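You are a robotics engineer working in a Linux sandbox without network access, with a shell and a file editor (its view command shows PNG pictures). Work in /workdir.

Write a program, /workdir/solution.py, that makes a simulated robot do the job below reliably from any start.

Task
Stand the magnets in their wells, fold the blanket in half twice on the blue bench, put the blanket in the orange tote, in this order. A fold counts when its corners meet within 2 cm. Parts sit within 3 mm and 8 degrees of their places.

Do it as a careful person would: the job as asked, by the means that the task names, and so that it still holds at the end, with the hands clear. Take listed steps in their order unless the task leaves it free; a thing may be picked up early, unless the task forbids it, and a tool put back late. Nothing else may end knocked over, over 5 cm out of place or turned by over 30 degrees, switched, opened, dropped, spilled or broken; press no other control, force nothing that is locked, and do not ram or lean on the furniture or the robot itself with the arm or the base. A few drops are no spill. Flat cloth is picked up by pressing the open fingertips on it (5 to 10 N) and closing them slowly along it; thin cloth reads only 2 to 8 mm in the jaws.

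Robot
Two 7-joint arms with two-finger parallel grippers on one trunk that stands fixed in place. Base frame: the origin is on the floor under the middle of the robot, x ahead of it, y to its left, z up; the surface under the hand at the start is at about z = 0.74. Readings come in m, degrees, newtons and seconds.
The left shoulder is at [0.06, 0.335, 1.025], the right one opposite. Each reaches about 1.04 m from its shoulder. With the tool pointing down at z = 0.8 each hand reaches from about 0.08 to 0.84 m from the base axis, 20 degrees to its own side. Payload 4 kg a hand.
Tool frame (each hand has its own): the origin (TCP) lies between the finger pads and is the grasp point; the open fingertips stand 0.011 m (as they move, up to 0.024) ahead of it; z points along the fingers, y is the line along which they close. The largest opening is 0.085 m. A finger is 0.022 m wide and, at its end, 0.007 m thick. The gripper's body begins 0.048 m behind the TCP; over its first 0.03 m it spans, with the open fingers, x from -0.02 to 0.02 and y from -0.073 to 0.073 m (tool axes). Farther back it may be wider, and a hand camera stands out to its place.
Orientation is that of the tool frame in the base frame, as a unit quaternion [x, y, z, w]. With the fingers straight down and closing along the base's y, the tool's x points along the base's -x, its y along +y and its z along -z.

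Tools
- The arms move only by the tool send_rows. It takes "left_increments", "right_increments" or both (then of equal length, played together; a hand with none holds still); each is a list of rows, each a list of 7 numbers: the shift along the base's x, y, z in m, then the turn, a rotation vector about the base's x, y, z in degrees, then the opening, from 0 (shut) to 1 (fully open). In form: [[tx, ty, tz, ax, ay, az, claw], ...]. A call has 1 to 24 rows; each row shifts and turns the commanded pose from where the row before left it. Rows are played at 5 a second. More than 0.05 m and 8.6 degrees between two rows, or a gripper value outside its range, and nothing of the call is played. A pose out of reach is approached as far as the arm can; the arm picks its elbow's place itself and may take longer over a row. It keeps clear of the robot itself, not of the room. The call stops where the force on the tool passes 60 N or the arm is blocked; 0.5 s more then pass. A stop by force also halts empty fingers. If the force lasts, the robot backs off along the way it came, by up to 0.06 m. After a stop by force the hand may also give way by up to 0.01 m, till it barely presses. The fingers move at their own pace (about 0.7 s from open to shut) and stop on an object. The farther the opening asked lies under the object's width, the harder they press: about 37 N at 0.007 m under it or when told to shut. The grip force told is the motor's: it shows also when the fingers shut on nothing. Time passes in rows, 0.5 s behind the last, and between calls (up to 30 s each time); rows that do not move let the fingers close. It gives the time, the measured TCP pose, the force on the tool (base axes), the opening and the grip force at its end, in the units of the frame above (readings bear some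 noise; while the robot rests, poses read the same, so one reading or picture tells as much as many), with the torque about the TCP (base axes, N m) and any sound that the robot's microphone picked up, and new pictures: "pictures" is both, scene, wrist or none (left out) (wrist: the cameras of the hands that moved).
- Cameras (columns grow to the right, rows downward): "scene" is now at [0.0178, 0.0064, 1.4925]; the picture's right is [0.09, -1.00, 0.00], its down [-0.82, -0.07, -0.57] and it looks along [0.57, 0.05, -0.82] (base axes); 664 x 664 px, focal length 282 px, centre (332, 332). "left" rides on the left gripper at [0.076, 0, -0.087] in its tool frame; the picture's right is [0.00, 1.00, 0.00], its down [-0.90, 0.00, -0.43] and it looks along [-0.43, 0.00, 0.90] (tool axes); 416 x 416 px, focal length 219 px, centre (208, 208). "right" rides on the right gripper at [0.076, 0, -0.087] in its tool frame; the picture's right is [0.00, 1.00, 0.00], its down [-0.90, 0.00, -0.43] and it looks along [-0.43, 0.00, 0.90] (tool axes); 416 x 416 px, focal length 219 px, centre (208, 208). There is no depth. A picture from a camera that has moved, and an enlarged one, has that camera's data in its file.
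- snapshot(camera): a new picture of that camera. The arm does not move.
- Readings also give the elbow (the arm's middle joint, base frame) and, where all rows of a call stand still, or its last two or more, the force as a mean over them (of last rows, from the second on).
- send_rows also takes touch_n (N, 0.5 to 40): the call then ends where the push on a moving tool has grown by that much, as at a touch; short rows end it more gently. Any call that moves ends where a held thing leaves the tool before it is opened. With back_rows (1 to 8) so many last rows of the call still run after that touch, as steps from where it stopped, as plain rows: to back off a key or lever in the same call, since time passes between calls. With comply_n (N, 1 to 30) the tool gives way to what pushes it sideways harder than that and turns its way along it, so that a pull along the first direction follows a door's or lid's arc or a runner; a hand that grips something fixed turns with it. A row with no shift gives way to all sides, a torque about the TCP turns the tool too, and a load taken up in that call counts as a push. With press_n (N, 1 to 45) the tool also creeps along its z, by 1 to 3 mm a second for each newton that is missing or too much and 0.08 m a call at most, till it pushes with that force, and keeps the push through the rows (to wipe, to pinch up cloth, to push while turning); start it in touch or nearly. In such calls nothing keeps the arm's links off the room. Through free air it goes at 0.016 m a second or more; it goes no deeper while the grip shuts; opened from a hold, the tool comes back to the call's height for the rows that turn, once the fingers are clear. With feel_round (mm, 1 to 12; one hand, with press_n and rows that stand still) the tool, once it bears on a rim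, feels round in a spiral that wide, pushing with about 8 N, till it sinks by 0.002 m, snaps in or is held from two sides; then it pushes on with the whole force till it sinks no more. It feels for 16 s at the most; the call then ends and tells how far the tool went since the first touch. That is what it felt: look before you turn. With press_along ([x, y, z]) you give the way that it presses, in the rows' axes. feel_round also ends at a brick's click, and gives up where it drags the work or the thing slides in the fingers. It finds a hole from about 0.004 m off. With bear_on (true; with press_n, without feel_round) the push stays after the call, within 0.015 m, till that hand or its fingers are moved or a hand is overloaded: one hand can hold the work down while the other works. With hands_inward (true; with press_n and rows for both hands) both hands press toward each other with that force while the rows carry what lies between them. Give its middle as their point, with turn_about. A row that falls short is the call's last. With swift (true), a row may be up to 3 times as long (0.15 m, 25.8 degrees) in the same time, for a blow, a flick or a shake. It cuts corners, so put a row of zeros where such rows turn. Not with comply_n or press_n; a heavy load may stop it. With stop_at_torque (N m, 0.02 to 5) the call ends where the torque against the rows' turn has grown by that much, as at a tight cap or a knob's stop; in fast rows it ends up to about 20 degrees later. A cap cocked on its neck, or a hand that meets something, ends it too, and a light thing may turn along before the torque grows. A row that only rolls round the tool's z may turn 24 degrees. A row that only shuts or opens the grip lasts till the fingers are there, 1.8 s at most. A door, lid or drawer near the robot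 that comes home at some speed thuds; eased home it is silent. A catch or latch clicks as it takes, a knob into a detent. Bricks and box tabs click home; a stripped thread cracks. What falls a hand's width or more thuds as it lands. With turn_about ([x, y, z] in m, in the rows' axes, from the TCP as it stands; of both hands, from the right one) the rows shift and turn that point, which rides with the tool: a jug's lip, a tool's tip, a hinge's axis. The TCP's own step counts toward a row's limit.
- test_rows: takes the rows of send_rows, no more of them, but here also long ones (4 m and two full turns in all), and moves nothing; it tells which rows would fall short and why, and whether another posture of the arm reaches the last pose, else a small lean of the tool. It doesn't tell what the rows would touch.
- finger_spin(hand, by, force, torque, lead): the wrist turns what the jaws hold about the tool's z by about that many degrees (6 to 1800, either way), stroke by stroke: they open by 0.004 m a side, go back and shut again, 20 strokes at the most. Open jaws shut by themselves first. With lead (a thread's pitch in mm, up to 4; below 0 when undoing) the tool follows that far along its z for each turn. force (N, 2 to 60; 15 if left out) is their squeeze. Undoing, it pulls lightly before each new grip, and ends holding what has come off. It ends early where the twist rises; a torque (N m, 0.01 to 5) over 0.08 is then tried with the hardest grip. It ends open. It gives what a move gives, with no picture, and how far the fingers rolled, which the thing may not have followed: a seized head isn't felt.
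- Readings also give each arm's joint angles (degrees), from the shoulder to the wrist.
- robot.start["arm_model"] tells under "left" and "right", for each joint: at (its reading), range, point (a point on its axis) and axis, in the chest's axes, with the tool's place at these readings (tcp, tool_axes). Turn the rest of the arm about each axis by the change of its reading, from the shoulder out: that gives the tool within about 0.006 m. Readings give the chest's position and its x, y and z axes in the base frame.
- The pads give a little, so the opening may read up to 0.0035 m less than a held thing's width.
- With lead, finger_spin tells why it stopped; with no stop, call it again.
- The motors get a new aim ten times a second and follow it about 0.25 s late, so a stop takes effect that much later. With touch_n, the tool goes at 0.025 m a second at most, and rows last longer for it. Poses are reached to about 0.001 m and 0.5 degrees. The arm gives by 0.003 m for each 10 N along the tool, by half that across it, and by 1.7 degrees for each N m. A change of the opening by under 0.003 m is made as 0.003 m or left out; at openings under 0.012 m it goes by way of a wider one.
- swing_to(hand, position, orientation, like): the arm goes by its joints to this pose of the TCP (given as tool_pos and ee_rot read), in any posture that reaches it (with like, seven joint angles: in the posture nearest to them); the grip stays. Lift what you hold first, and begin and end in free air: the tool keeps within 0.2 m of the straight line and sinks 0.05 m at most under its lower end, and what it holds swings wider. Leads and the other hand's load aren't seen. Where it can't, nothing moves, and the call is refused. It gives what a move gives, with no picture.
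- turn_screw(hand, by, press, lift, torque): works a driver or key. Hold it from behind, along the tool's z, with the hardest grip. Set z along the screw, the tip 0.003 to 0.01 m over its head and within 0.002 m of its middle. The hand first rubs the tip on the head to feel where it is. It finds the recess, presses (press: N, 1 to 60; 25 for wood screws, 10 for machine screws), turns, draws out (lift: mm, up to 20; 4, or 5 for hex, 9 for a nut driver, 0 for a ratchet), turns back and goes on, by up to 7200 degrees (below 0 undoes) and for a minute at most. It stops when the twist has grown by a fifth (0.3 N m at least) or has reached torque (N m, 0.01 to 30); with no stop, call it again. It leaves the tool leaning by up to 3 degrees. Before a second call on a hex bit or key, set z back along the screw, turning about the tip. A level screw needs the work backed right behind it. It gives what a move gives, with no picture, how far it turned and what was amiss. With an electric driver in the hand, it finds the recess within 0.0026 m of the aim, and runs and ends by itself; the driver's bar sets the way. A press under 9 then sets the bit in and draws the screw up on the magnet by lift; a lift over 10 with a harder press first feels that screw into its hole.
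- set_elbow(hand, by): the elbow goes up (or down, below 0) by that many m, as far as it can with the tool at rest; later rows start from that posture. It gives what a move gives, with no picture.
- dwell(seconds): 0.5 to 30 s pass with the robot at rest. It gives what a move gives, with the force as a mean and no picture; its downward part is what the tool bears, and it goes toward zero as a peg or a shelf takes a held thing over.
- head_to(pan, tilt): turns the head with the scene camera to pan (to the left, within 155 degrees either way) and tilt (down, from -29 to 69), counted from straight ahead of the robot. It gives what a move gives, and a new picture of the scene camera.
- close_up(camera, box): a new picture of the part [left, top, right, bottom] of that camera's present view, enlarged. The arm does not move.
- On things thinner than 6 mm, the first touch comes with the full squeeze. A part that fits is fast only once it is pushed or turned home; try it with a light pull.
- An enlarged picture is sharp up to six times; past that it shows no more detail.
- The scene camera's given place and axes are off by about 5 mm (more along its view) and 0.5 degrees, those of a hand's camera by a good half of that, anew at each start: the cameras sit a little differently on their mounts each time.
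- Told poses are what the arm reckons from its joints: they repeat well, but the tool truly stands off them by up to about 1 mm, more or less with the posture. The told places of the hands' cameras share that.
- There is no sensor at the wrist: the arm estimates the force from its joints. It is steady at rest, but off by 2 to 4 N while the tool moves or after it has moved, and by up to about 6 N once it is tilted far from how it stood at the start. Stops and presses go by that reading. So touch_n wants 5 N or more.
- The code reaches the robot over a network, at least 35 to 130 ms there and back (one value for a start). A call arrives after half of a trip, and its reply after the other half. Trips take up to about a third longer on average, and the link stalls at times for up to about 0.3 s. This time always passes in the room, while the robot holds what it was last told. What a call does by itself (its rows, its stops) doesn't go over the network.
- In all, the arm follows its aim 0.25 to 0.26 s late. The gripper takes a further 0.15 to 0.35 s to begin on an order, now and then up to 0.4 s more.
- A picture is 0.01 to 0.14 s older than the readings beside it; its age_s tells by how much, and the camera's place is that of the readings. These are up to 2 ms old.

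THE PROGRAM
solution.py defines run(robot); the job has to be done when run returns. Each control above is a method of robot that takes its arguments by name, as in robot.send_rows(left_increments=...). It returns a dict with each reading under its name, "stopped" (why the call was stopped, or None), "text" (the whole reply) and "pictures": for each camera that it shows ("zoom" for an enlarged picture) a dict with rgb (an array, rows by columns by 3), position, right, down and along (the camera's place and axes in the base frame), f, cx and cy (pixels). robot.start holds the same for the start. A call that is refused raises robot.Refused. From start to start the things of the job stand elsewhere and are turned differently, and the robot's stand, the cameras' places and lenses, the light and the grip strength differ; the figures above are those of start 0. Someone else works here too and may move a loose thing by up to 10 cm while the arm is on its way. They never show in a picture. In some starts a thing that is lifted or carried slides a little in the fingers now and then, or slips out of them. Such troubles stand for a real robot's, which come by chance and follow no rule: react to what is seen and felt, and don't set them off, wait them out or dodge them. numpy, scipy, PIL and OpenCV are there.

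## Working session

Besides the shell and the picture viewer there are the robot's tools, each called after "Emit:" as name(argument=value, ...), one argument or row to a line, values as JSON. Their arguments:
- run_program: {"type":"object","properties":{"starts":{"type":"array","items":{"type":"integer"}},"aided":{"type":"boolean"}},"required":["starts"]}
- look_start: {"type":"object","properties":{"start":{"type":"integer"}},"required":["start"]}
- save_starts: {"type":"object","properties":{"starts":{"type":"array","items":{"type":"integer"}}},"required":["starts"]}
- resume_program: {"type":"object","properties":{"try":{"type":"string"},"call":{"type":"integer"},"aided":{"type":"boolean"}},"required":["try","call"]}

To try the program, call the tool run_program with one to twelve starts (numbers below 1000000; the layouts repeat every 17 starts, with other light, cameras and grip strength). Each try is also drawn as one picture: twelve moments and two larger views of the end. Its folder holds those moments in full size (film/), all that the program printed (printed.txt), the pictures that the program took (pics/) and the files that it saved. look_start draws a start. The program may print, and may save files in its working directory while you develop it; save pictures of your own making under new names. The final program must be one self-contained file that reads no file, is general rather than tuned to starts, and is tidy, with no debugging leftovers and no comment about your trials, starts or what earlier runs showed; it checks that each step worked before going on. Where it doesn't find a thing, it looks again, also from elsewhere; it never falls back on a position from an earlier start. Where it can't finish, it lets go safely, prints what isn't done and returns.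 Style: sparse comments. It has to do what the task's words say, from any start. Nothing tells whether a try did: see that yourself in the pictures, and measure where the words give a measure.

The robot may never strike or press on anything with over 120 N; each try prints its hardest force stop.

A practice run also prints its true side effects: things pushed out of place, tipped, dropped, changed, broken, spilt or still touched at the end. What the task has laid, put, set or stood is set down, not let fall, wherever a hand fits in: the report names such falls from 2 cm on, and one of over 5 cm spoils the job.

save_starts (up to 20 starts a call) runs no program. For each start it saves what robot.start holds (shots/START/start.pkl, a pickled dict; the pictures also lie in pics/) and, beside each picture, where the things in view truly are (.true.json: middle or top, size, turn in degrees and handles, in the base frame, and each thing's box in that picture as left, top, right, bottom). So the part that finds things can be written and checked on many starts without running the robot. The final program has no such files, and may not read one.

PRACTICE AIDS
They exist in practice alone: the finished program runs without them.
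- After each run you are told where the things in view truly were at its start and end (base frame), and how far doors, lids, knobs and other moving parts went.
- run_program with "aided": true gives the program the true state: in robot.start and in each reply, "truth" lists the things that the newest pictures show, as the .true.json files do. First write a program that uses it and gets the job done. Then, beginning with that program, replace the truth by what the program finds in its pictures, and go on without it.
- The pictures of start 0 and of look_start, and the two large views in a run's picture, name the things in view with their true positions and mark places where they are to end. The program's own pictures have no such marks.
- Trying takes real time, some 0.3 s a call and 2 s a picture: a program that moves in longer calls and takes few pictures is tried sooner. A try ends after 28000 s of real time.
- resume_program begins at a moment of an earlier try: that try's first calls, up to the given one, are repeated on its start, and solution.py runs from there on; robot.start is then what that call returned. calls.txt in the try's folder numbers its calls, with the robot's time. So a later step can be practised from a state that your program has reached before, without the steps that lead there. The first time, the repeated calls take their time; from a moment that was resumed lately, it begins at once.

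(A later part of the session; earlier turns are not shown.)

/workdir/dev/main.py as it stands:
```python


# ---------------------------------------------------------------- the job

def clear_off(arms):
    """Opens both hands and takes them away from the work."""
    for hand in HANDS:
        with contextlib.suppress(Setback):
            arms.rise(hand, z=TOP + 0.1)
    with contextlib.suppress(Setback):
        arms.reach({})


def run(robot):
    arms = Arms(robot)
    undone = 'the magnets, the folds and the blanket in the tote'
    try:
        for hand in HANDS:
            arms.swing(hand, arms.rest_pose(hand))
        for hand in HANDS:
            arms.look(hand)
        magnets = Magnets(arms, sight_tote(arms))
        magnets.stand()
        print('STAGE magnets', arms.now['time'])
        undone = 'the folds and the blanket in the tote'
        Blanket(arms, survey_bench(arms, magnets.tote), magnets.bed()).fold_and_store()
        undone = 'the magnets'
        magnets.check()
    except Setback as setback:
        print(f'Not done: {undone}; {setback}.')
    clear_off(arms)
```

```bash
cd /workdir && wc -l dev/core.py dev/room.py dev/magnets.py dev/cloth.py dev/main.py && cat dev/core.py
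```

```text
  526 dev/core.py
  146 dev/room.py
  243 dev/magnets.py
  732 dev/cloth.py
   31 dev/main.py
 1678 total
"""Stand the magnets in their wells, fold the blanket twice, and lay it in the tote."""
import collections
import contextlib
import itertools
import math

import cv2
import numpy as np
from scipy import ndimage, optimize
from scipy.spatial.transform import Rotation

HANDS = ('left', 'right')
SIDE = {'left': 1, 'right': -1}
OTHER = {'left': 'right', 'right': 'left'}
UP = np.array([0.0, 0.0, 1.0])

SHOULDER = {h: np.array([0.06, 0.335 * SIDE[h], 1.025]) for h in HANDS}
UPPER_ARM, FOREARM, WRIST_TO_TIP = 0.421, 0.314, 0.333
TIP = 0.024
STROKE = 0.085
TOP = 0.74
BENCH_TINT = np.array([0.75, 0.91, 1.0])


class Setback(Exception):
    """A step did not work out."""


# ---------------------------------------------------------------- geometry
# A pose is [x, y, z, heading, tilt, bank]: the place of the shut fingertips, the way the hand's
# camera faces, and how far the fingers point from straight down to that way and to its right.

def norm(v):
    return np.linalg.norm(v, axis=-1)


def unit(v):
    return v / norm(v)[..., None]


def way(degrees):
    a = np.radians(degrees)
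    return np.stack([np.cos(a), np.sin(a), np.zeros_like(a)], -1)


def heading(v):
    return np.degrees(np.arctan2(v[..., 1], v[..., 0]))


def wrap(degrees):
    return (degrees + 180) % 360 - 180


def at(p, z):
    q = np.array(p, float)
    q[..., 2] = z
    return q


class Frame:
    """A place and a way on the bench top; several at once if they are arrays."""

    def __init__(self, origin, az):
        self.origin, self.az = origin, np.asarray(az, float)
        self.ahead, self.left = way(az), way(az + 90)

    def __call__(self, ahead, left=0.0, up=0.0):
        return self.origin + ahead * self.ahead + left * self.left + up * UP

    def __getitem__(self, index):
        return Frame(self.origin[index], self.az[index])

    def shifted(self, ahead, up=0.0):
        return Frame(self(ahead, 0, up), self.az)

    def turned(self, by):
        return Frame(self.origin, self.az + by)

    def box(self, length, width):
        return np.array([self(a * length / 2, s * width / 2) for a in (-1, -0.5, 0, 0.5, 1) for s in (-1, -0.5, 0, 0.5, 1)])

    def local(self, points):
        d = points[..., :3] - self.origin
        return d @ self.ahead, d @ self.left


def grid(centre, radius, cell):
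    ticks = np.arange(-radius, radius, cell)
    return centre + np.stack([*np.meshgrid(ticks, ticks, indexing='ij'), np.zeros((len(ticks),) * 2)], -1)


def pose(p, az, tilt, bank=0):
    p = np.asarray(p, float)
    return np.stack(np.broadcast_arrays(p[..., 0], p[..., 1], p[..., 2], az, tilt, bank), -1)


def moved(q, by):
    return q + np.concatenate([by, np.zeros_like(by)], -1)


def axes(q):
    t, b = np.radians(q[..., 4:5]), np.radians(q[..., 5:6])
    f, down = way(q[..., 3]), way(q[..., 3] - 90) * np.sin(b) - UP * np.cos(b)
    x, z = f * np.cos(t) - down * np.sin(t), f * np.sin(t) + down * np.cos(t)
    return x, np.cross(z, x), z


def rotation(q):
    return Rotation.from_matrix(np.stack(axes(q), -1))


def outward(hand, p):
    return heading(p[..., :3] - SHOULDER[hand])


def joints(hand, q):
    """Wrist and raised elbow for a pose."""
    wrist = q[..., :3] - WRIST_TO_TIP * axes(q)[2]
    span = norm(wrist - SHOULDER[hand])[..., None]
    along = (wrist - SHOULDER[hand]) / span
    foot = np.clip((UPPER_ARM ** 2 - FOREARM ** 2 + span ** 2) / (2 * span), 0, UPPER_ARM)
    lift = unit(UP - along[..., 2:] * along)
    return wrist, SHOULDER[hand] + foot * along + np.sqrt(UPPER_ARM ** 2 - foot ** 2) * lift


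def posture(hand, q):
    """Rough joint angles for a pose, with the elbow up."""
    wrist, elbow = joints(hand, q)
    az = outward(hand, wrist)
    upper, fore, tool = (math.degrees(math.atan2(v @ way(az), v[2])) % 360
                         for v in (elbow - SHOULDER[hand], wrist - elbow, axes(q)[2]))
    roll = SIDE[hand] * (az - heading(axes(q)[1]) - 90)
    return [float(wrap(a)) for a in (-SIDE[hand] * az, upper, 0, fore - upper, 0, max(wrap(tool - fore), 10), roll)]


def strain(hand, q):
    """0 where the arm is at ease, 1 near the end of a joint's range."""
    wrist, elbow = joints(hand, q)
    span = norm(wrist - SHOULDER[hand])
    bend = np.degrees(np.arccos(np.clip((unit(wrist - elbow) * axes(q)[2]).sum(-1), -1, 1)))
    turn = np.abs(wrap(q[..., 3] - outward(hand, wrist)))
    lead = ((elbow - SHOULDER[hand]) * way(outward(hand, wrist))).sum(-1)
    parts = [(span - 0.63) / 0.09, (span - 0.7) / 0.01, (0.36 - span) / 0.09, (0.3 - span) / 0.02,
             (bend - 85) / 40, (bend - 108) / 5, (turn - 100) / 50, (0.06 - lead) / 0.08]
    return sum(np.maximum(p, 0) ** 2 for p in parts)


def straightness(hand, q):
    """Grows as the wrist nears its straight posture, where it may flip over."""
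    wrist, elbow = joints(hand, q)
    out = way(outward(hand, wrist))
    fore, tool = (np.degrees(np.arctan2((v * out).sum(-1), -v[..., 2])) for v in (wrist - elbow, axes(q)[2]))
    return (np.maximum(20 - (fore - tool), 0) / 50) ** 2


def choices(hand, p, az=None, tilt=25, tilts=(0, 40), swing=0, roll=0):
    """Poses at each point p round the wished heading and tilt, and their costs."""
    p = np.asarray(p, float)
    az = outward(hand, p) if az is None else np.broadcast_to(az, p.shape[:-1])
    grid = np.meshgrid(np.arange(-swing, swing + 1, 15), np.arange(tilts[0], tilts[1] + 1, 10 if roll else 5),
                       np.arange(-roll, roll + 1, 15))
    turns, leans, rolls = (a.ravel() for a in grid)
    q = pose(p[..., None, :], az[..., None] + turns, leans, rolls)
    return q, strain(hand, q) + straightness(hand, q) + (turns / 150) ** 2 + ((leans - tilt) / 80) ** 2 + (rolls / 45) ** 2


def pick(poses, index):
    return np.take_along_axis(poses, index[..., None, None], -2)[..., 0, :]


def easiest(hand, p, *wishes, **freedom):
    """The least strained of the choices, and its cost."""
    q, cost = choices(hand, p, *wishes, **freedom)
    return pick(q, cost.argmin(-1)), cost.min(-1)


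def resting(hand, focus):
    """A pose out of the way of work at a point."""
    p = SHOULDER[hand] + 0.5 * way(outward(hand, focus) + SIDE[hand] * 40)
    return pose(at(p, 1.06), outward(hand, p), 25)


def screened(across, down):
    """How far bearings from a hand's camera lie outside its picture, and how far behind its open fingers."""
    outside = np.maximum(np.maximum(abs(across), -down) - 0.87, down - 0.56)
    return np.maximum(outside, 0), np.clip(np.minimum(down - 0.1, abs(across) - 0.28), 0, 0.1)


def sightings(hand, points):
    """Poses from which the hand's camera shows some points closely and steeply, and their costs."""
    centre = points.mean(0)
    ups, backs, turns, leans = (a.ravel() for a in np.meshgrid(
        np.arange(0.15, 0.47, 0.035), np.arange(-0.04, 0.29, 0.04), np.arange(-45, 46, 15), np.arange(0, 61, 6)))
    az = outward(hand, centre) + turns
    q = pose(centre + ups[:, None] * UP - backs[:, None] * way(az), az, leans)
    x, y, z = axes(q)
    rays = points[:, None] - (q[:, :3] + 0.076 * x - 0.111 * z)
    depth, across, down = ((rays * axis).sum(-1) for axis in (0.9 * z - 0.43 * x, y, -0.9 * x - 0.43 * z))
    outside, shaded = screened(across / np.maximum(depth, 0.01), down / np.maximum(depth, 0.01))
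    blur = (rays ** 2).sum(-1) / -rays[..., 2]
    return q, (strain(hand, q) + straightness(hand, q) + (turns / 120) ** 2
               + 30 * outside.max(0) + 8 * shaded.max(0) + 20 * shaded.mean(0) + 3 * blur.max(0))


def in_reach(hand, q):
    """The pose, drawn back toward the shoulder if it is too far out."""
    wrist = joints(hand, q)[0]
    return moved(q, -max(norm(wrist - SHOULDER[hand]) - 0.7, 0) * way(outward(hand, wrist)))


HAND_BALLS = np.array([  # tool x, tool y, distance behind the tips, radius
    [0, 0, 0.02, 0.022], [0, 0.04, 0.075, 0.03], [0, -0.04, 0.075, 0.03], [0, 0, 0.13, 0.045],
    [0.076, 0, 0.125, 0.03], [0.06, 0, 0.175, 0.045], [0, 0, 0.2, 0.045], [0, 0, 0.27, 0.045], [0, 0, 0.333, 0.055]])
RADII = np.r_[HAND_BALLS[:, 3], np.full(7, 0.055)]


def balls(hand, q):
    x, y, z = (a[..., None, :] for a in axes(q))
    wrist, elbow = (a[..., None, :] for a in joints(hand, q))
    s = np.array([0.25, 0.5, 0.75, 1.0])[:, None]
    b = HAND_BALLS
    return np.concatenate([q[..., None, :3] + b[:, :1] * x + b[:, 1:2] * y - b[:, 2:3] * z,
                           wrist + s * (elbow - wrist), elbow + s[:3] * (SHOULDER[hand] - elbow)], -2)


def clearance(poses):
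    """Free space between the two arms."""
    a, b = (balls(h, poses[h]) for h in HANDS)
    squares = (a * a).sum(-1)[..., :, None] + (b * b).sum(-1)[..., None, :] - 2 * a @ b.swapaxes(-1, -2)
    return (np.sqrt(abs(squares)) - (RADII[:, None] + RADII)).min((-1, -2))


# ---------------------------------------------------------------- pictures

Patch = collections.namedtuple('Patch', 'middle radius roundness points')


def rings(mask):
    """The outlines of a mask's patches as (column, row), largest first."""
    found = cv2.findContours(mask.astype(np.uint8), cv2.RETR_EXTERNAL, cv2.CHAIN_APPROX_NONE)[0]
    return [ring[:, 0] for ring in sorted(found, key=cv2.contourArea, reverse=True)]


def filled(ring, like):
    return cv2.fillPoly(np.zeros(like.shape, np.uint8), [ring], 1) > 0


class View:
    def __init__(self, picture, gain=1.0, shift=(0, 0, 0)):
        self.rgb = np.asarray(picture['rgb'])
        self.axes = np.array([picture['right'], picture['down'], picture['along']], float)
        self.place = np.asarray(picture['position'], float) + shift @ self.axes
        self.f = picture['f']
        self.centre = np.array([picture['cx'], picture['cy']]) - 0.5
        soft = cv2.GaussianBlur(self.rgb.astype(np.float32), (0, 0), 0.8) * gain + 2
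        self.r, self.g, self.b = np.moveaxis(soft, -1, 0)

    def pixel(self, points):
        d = (points - self.place) @ self.axes.T
        return self.centre + self.f * d[..., :2] / np.maximum(d[..., 2:], 1e-3)

    def shows(self, points, border=6):
        px = self.pixel(points)
        return ((px > border) & (px < self.rgb.shape[0] - border)).all(-1)

    def unscreened(self, points):
        """Whether a hand's camera sees points past the fingers."""
        across, down = np.moveaxis((self.pixel(points) - self.centre) / self.f, -1, 0)
        return sum(screened(across, down)) < 0.03

    def ray(self, pixels):
        d = (np.asarray(pixels, float) - self.centre) / self.f
        return d @ self.axes[:2] + self.axes[2]

    def ground(self, pixels, z=TOP):
        ray = self.ray(pixels)
        return self.place + ray * (z - self.place[2]) / np.minimum(ray[..., 2:], -0.05)

    def sample(self, image, points, outside=0.0):
        px = self.pixel(points)
        return ndimage.map_coordinates(image.astype(np.float32), [px[..., 1], px[..., 0]], order=1, cval=outside)

    def yellow(self):
        return (self.b < 0.8 * self.g) & (self.g > 0.73 * self.r) & (self.g < 0.99 * self.r) & (self.r > 35)

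    def orange(self):
        return (self.g < 0.7 * self.r) & (self.b < 0.9 * self.g) & (self.r > 60)

    def pale_blue(self):
        tinted = (self.r < 0.84 * self.b) & (self.g > 0.83 * self.b) & (self.g < 0.99 * self.b) & (self.g > 65)
        return tinted & (self.g > 0.68 * np.median(self.g[tinted])) if tinted.any() else tinted

    def deep_blue(self):
        return (self.r < 0.6 * self.b) & (self.g < 0.78 * self.b) & (self.b > 45)

    def patches(self, mask, z):
        """The patches of a mask, laid onto a level."""
        labels, _ = ndimage.label(mask)
        for pixels in ndimage.value_indices(labels, ignore_value=0).values():
            points = self.ground(np.stack(pixels[::-1], -1), z)
            areas = ((points - self.place) @ self.axes[2]) ** 3 / (self.f ** 2 * (self.place[2] - z))
            middle = np.average(points, 0, areas)
            radius = math.sqrt(abs(areas.sum()) / math.pi)
            yield Patch(middle, radius, radius / max(norm(points - middle).max(), radius), points)

    def white_balance(self):
        """Gains that give the bench, the bluest wide surface, its true tint."""
        lit = np.stack([self.r, self.g, self.b], -1)[(self.g > 60) & (self.b < 250)]
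        tint = lit[:, 0] / lit[:, 2]
        gain = BENCH_TINT / np.median(lit[tint < 1.08 * np.percentile(tint, 4)], 0)
        return gain / gain[1]

    def mount_error(self, tcp, turn, gap):
        """How far the camera sits off its told place, from the open fingers' outline; None if that is not clear."""
        pads = tcp + turn.apply([[x, s * gap / 2, z] for s in (-1, 1)
                                 for x, z in ((0.011, 0.011), (-0.011, 0.011), (-0.011, -0.02))])
        px = self.pixel(pads).reshape(2, 3, 2)
        rows = np.arange(int(px[0, 0, 1]) + 14, int(px[0, 1, 1]) + 26)
        edges = []
        for (column, _), s in zip(px[:, 1], (-1, 1)):
            columns = int(column) + s * np.arange(-14, 28)
            strip = self.rgb[rows[:, None], columns].sum(-1).astype(float)
            level = (strip[:, :4].mean(1) + np.percentile(strip, 15, axis=1)) / 2
            first = np.maximum((strip < level[:, None]).argmax(1), 1)
            light, dark = (strip[np.arange(len(rows)), first + k] for k in (-1, 0))
            edges.append(columns[first] - s * (level - dark) / np.maximum(light - dark, 1))

        def misfit(shift):
            outline = self.pixel(pads - shift @ self.axes).reshape(2, 3, 2)
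            return np.concatenate([np.interp(rows, p[:, 1], p[:, 0]) - e for p, e in zip(outline, edges)])

        fit = optimize.least_squares(misfit, np.zeros(3), x_scale=0.001, loss='cauchy', f_scale=0.5)
        return fit.x if np.percentile(abs(fit.fun), 90) < 0.8 else None


# ---------------------------------------------------------------- motion

class Arms:
    def __init__(self, robot):
        self.robot = robot
        self.now = robot.start
        self.claw = {h: 1.0 for h in HANDS}
        self.gain, self.shift = {}, {}
        scene = View(robot.start['pictures']['scene'])
        self.focus = scene.ground(scene.centre)

    def call(self, name, **arguments):
        try:
            reply = getattr(self.robot, name)(**arguments)
        except self.robot.Refused as refusal:
            raise Setback(f'{name} was refused: {refusal}') from refusal
        if 'left_tool_pos' in reply:
            self.now = reply
        return reply

    def look(self, camera, reply=None):
        """A camera's view, from a reply if it holds one; the camera is calibrated as soon as a view allows it."""
        if not reply or camera not in reply['pictures']:
            reply = self.call('snapshot', camera=camera)
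        picture = reply['pictures'][camera]
        if camera not in self.gain:
            self.gain[camera] = View(picture).white_balance()
        if camera in HANDS and camera not in self.shift and reply is self.now and self.gap(camera) > STROKE - 0.0005:
            shift = View(picture).mount_error(self.now[camera + '_tool_pos'], self.turned(camera), self.gap(camera))
            print('shift', camera, shift, self.gain[camera])
            if shift is not None:
                self.shift[camera] = shift
        return View(picture, self.gain[camera], self.shift.get(camera, (0, 0, 0)))

    def gap(self, hand):
        return self.now[hand + '_finger_gap']

    def holds(self, hand):
        return self.claw[hand] == 0 and self.gap(hand) > 0.001

    def turned(self, hand):
        return Rotation.from_quat(self.now[hand + '_ee_rot'])

    def tip(self, hand):
        return np.array(self.now[hand + '_tool_pos']) + self.turned(hand).apply([0, 0, TIP])

    def pose(self, hand):
        x, y, z = self.turned(hand).as_matrix().T
        az = heading(y) + 90
        tilt = math.degrees(math.atan2(z @ way(az), x @ way(az)))
        return pose(self.tip(hand), wrap(az), tilt, math.degrees(math.asin(y[2])))

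    def play(self, rows, pictures='none', **options):
        count = len(next(iter(rows.values())))
        for i in range(0, count, 24):
            part = {h + '_increments': np.asarray(r[i:i + 24], float).tolist() for h, r in rows.items()}
            reply = self.call('send_rows', pictures=pictures if i + 24 >= count else 'none', **part, **options)
            if reply['stopped']:
                break
        return reply

    def route(self, ways, step=0.045, ease=False):
        """Poses of both hands, row by row, along the given waypoints."""
        knots = {}
        for h, points in ways.items():
            k = np.array([self.pose(h), *points])
            out = outward(h, k)
            k[:, 3] = out + wrap(k[:, 3] - out)
            knots[h] = k
        legs = [np.diff(k, axis=0) for k in knots.values()]
        length = np.max([np.maximum(norm(d[:, :3]) / step, norm(d[:, 3:]) / 7.5) for d in legs], 0)
        marks = np.r_[0, np.cumsum(length + 1e-6)]
        pace = np.ones(math.ceil(marks[-1]))
        if ease and len(pace) > 1:
            pace = np.r_[0.25, 0.6, pace[1:], 0.6, 0.25]
        times = np.r_[0, np.cumsum(pace)] / pace.sum() * marks[-1]
        return {h: np.stack([np.interp(times, marks, k[:, i]) for i in range(6)], 1) for h, k in knots.items()}

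    def room(self, track):
        """Free space between the arms at each row of a route."""
        return clearance({h: track.get(h, self.pose(h)) for h in HANDS})

    def glide(self, ways, step=0.045, rest=0, ease=True, pictures='none', **options):
        """Moves the hands together through their waypoints, and checks that they got there."""
        track = self.route(ways, step, ease)
        room = self.room(track)
        if room[1:].min() < min(0.0, room[0] - 0.003):
            raise Setback('the arms would meet')
        rows = {}
        for h, q in track.items():
            turn = Rotation.concatenate([self.turned(h), rotation(q[1:])])
            place = q[:, :3] - turn.apply([0, 0, TIP])
            steps = np.c_[np.diff(place, axis=0), (turn[1:] * turn[:-1].inv()).as_rotvec(degrees=True)]
            steps[:, 3:] /= np.maximum(norm(steps[:, 3:]) / 8.5, 1)[:, None]
            steps = np.r_[steps, np.zeros((rest, 6))]
            rows[h] = np.c_[steps, np.full(len(steps), self.claw[h])]
        reply = self.play(rows, pictures, **options)
        if not options and any(norm(self.tip(h) - q[-1, :3]) > 0.02 for h, q in track.items()):
            raise Setback('a hand did not get to its place')
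        return reply

    def go(self, hand, *points, **options):
        return self.glide({hand: points}, **options)

    def view_from(self, hand, *points, rest=0):
        return self.look(hand, self.go(hand, *points, rest=rest, pictures='wrist'))

    def swing(self, hand, q):
        """Goes by the joints, to a posture with the elbow up and the wrist mid-range."""
        turn = rotation(q)
        self.call('swing_to', hand=hand, position=(q[:3] - turn.apply([0, 0, TIP])).tolist(),
                  orientation=turn.as_quat().tolist(), like=posture(hand, q))
        if norm(self.tip(hand) - q[:3]) > 0.02:
            raise Setback('a hand did not get to its place')

    def at_ease(self, hand):
        angles = self.now[hand + '_joint angles']
        sag = norm(self.now[hand + '_elbow'] - joints(hand, self.pose(hand))[1])
        return sag < 0.12 and angles[5] > 0 and max(abs(angles[2]), abs(angles[4])) < 80

    def grip(self, hands, opening):
        for h in hands:
            self.claw[h] = min(opening / STROKE, 1.0)
        self.play({h: [[0] * 6 + [self.claw[h]]] for h in hands})

    def rest_pose(self, hand):
        return resting(hand, self.focus)

    def rise(self, *hands, z=0.88):
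        low = {h: [in_reach(h, at(self.pose(h), z))] for h in hands if self.tip(h)[2] < z - 0.01}
        if low:
            self.glide(low)

    def withdraw(self, hand):
        """One hand opens and goes to its rest."""
        if self.claw[hand] < 1:
            self.grip([hand], STROKE)
        self.rise(hand, z=0.92)
        if not self.at_ease(hand):
            self.swing(hand, self.rest_pose(hand))
        elif norm(self.tip(hand) - self.rest_pose(hand)[:3]) > 0.01:
            self.go(hand, self.rest_pose(hand))

    def tight(self, goals):
        """Whether the arms would come close on their direct ways."""
        room = self.room(self.route({h: [goals[h]] for h in HANDS}))
        return room.min() < min(0.04, room[0] - 0.005, room[-1] - 0.005)

    def first(self, goals):
        """The hand that should lead if the two go to their goals one after the other."""
        return max(HANDS, key=lambda h: self.room(self.route(
            {h: [goals[h]] * 2, OTHER[h]: [self.pose(OTHER[h]), goals[OTHER[h]]]})).clip(max=0.05).min())

    def reach(self, goals, pictures='none'):
        """Takes the open hands to their poses or else their rests; by way of these if they are in each other's way."""
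        for h in HANDS:
            self.claw[h] = 1.0
        rests = {h: self.rest_pose(h) for h in HANDS}
        goals = rests | goals
        cramped = [h for h in HANDS if not self.at_ease(h)]
        if cramped or self.tight(goals):
            self.rise(*HANDS)
            leader = self.first(rests)
            for h in (leader, OTHER[leader]):
                (self.swing if h in cramped else self.go)(h, rests[h])
        if self.tight(goals):
            leader = self.first(goals)
            self.go(leader, goals[leader])
        moving = [h for h in HANDS if norm(self.tip(h) - goals[h][:3]) > 0.005 or self.gap(h) < STROKE - 0.003
                  or (self.turned(h).inv() * rotation(goals[h])).magnitude() > 0.03]
        return self.glide({h: [goals[h]] for h in moving or HANDS}, pictures=pictures)

    def view_at(self, hand, q):
        return self.look(hand, self.reach({hand: q}, 'wrist'))

    def overlook(self, points):
        """A view of some points from above, by the hand that gets it more easily."""
        options = []
        for h in HANDS:
            q, cost = sightings(h, points)
            q, cost = q[cost.argsort()[:200]], np.sort(cost)[:200]
            cost += 5 * (clearance({h: q, OTHER[h]: self.rest_pose(OTHER[h])}) < 0.06)
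            options.append((cost.min(), h, q[cost.argmin()]))
        self.rise(*HANDS, z=TOP + 0.08)
        return self.view_at(*min(options)[1:])


def nearer(point):
    """The hand that gets to a point more easily."""
    return min(HANDS, key=lambda h: easiest(h, point, tilts=(0, 40 + 100 * (point[2] - TOP)))[1]
               + 0.2 * norm(point - SHOULDER[h]))
```

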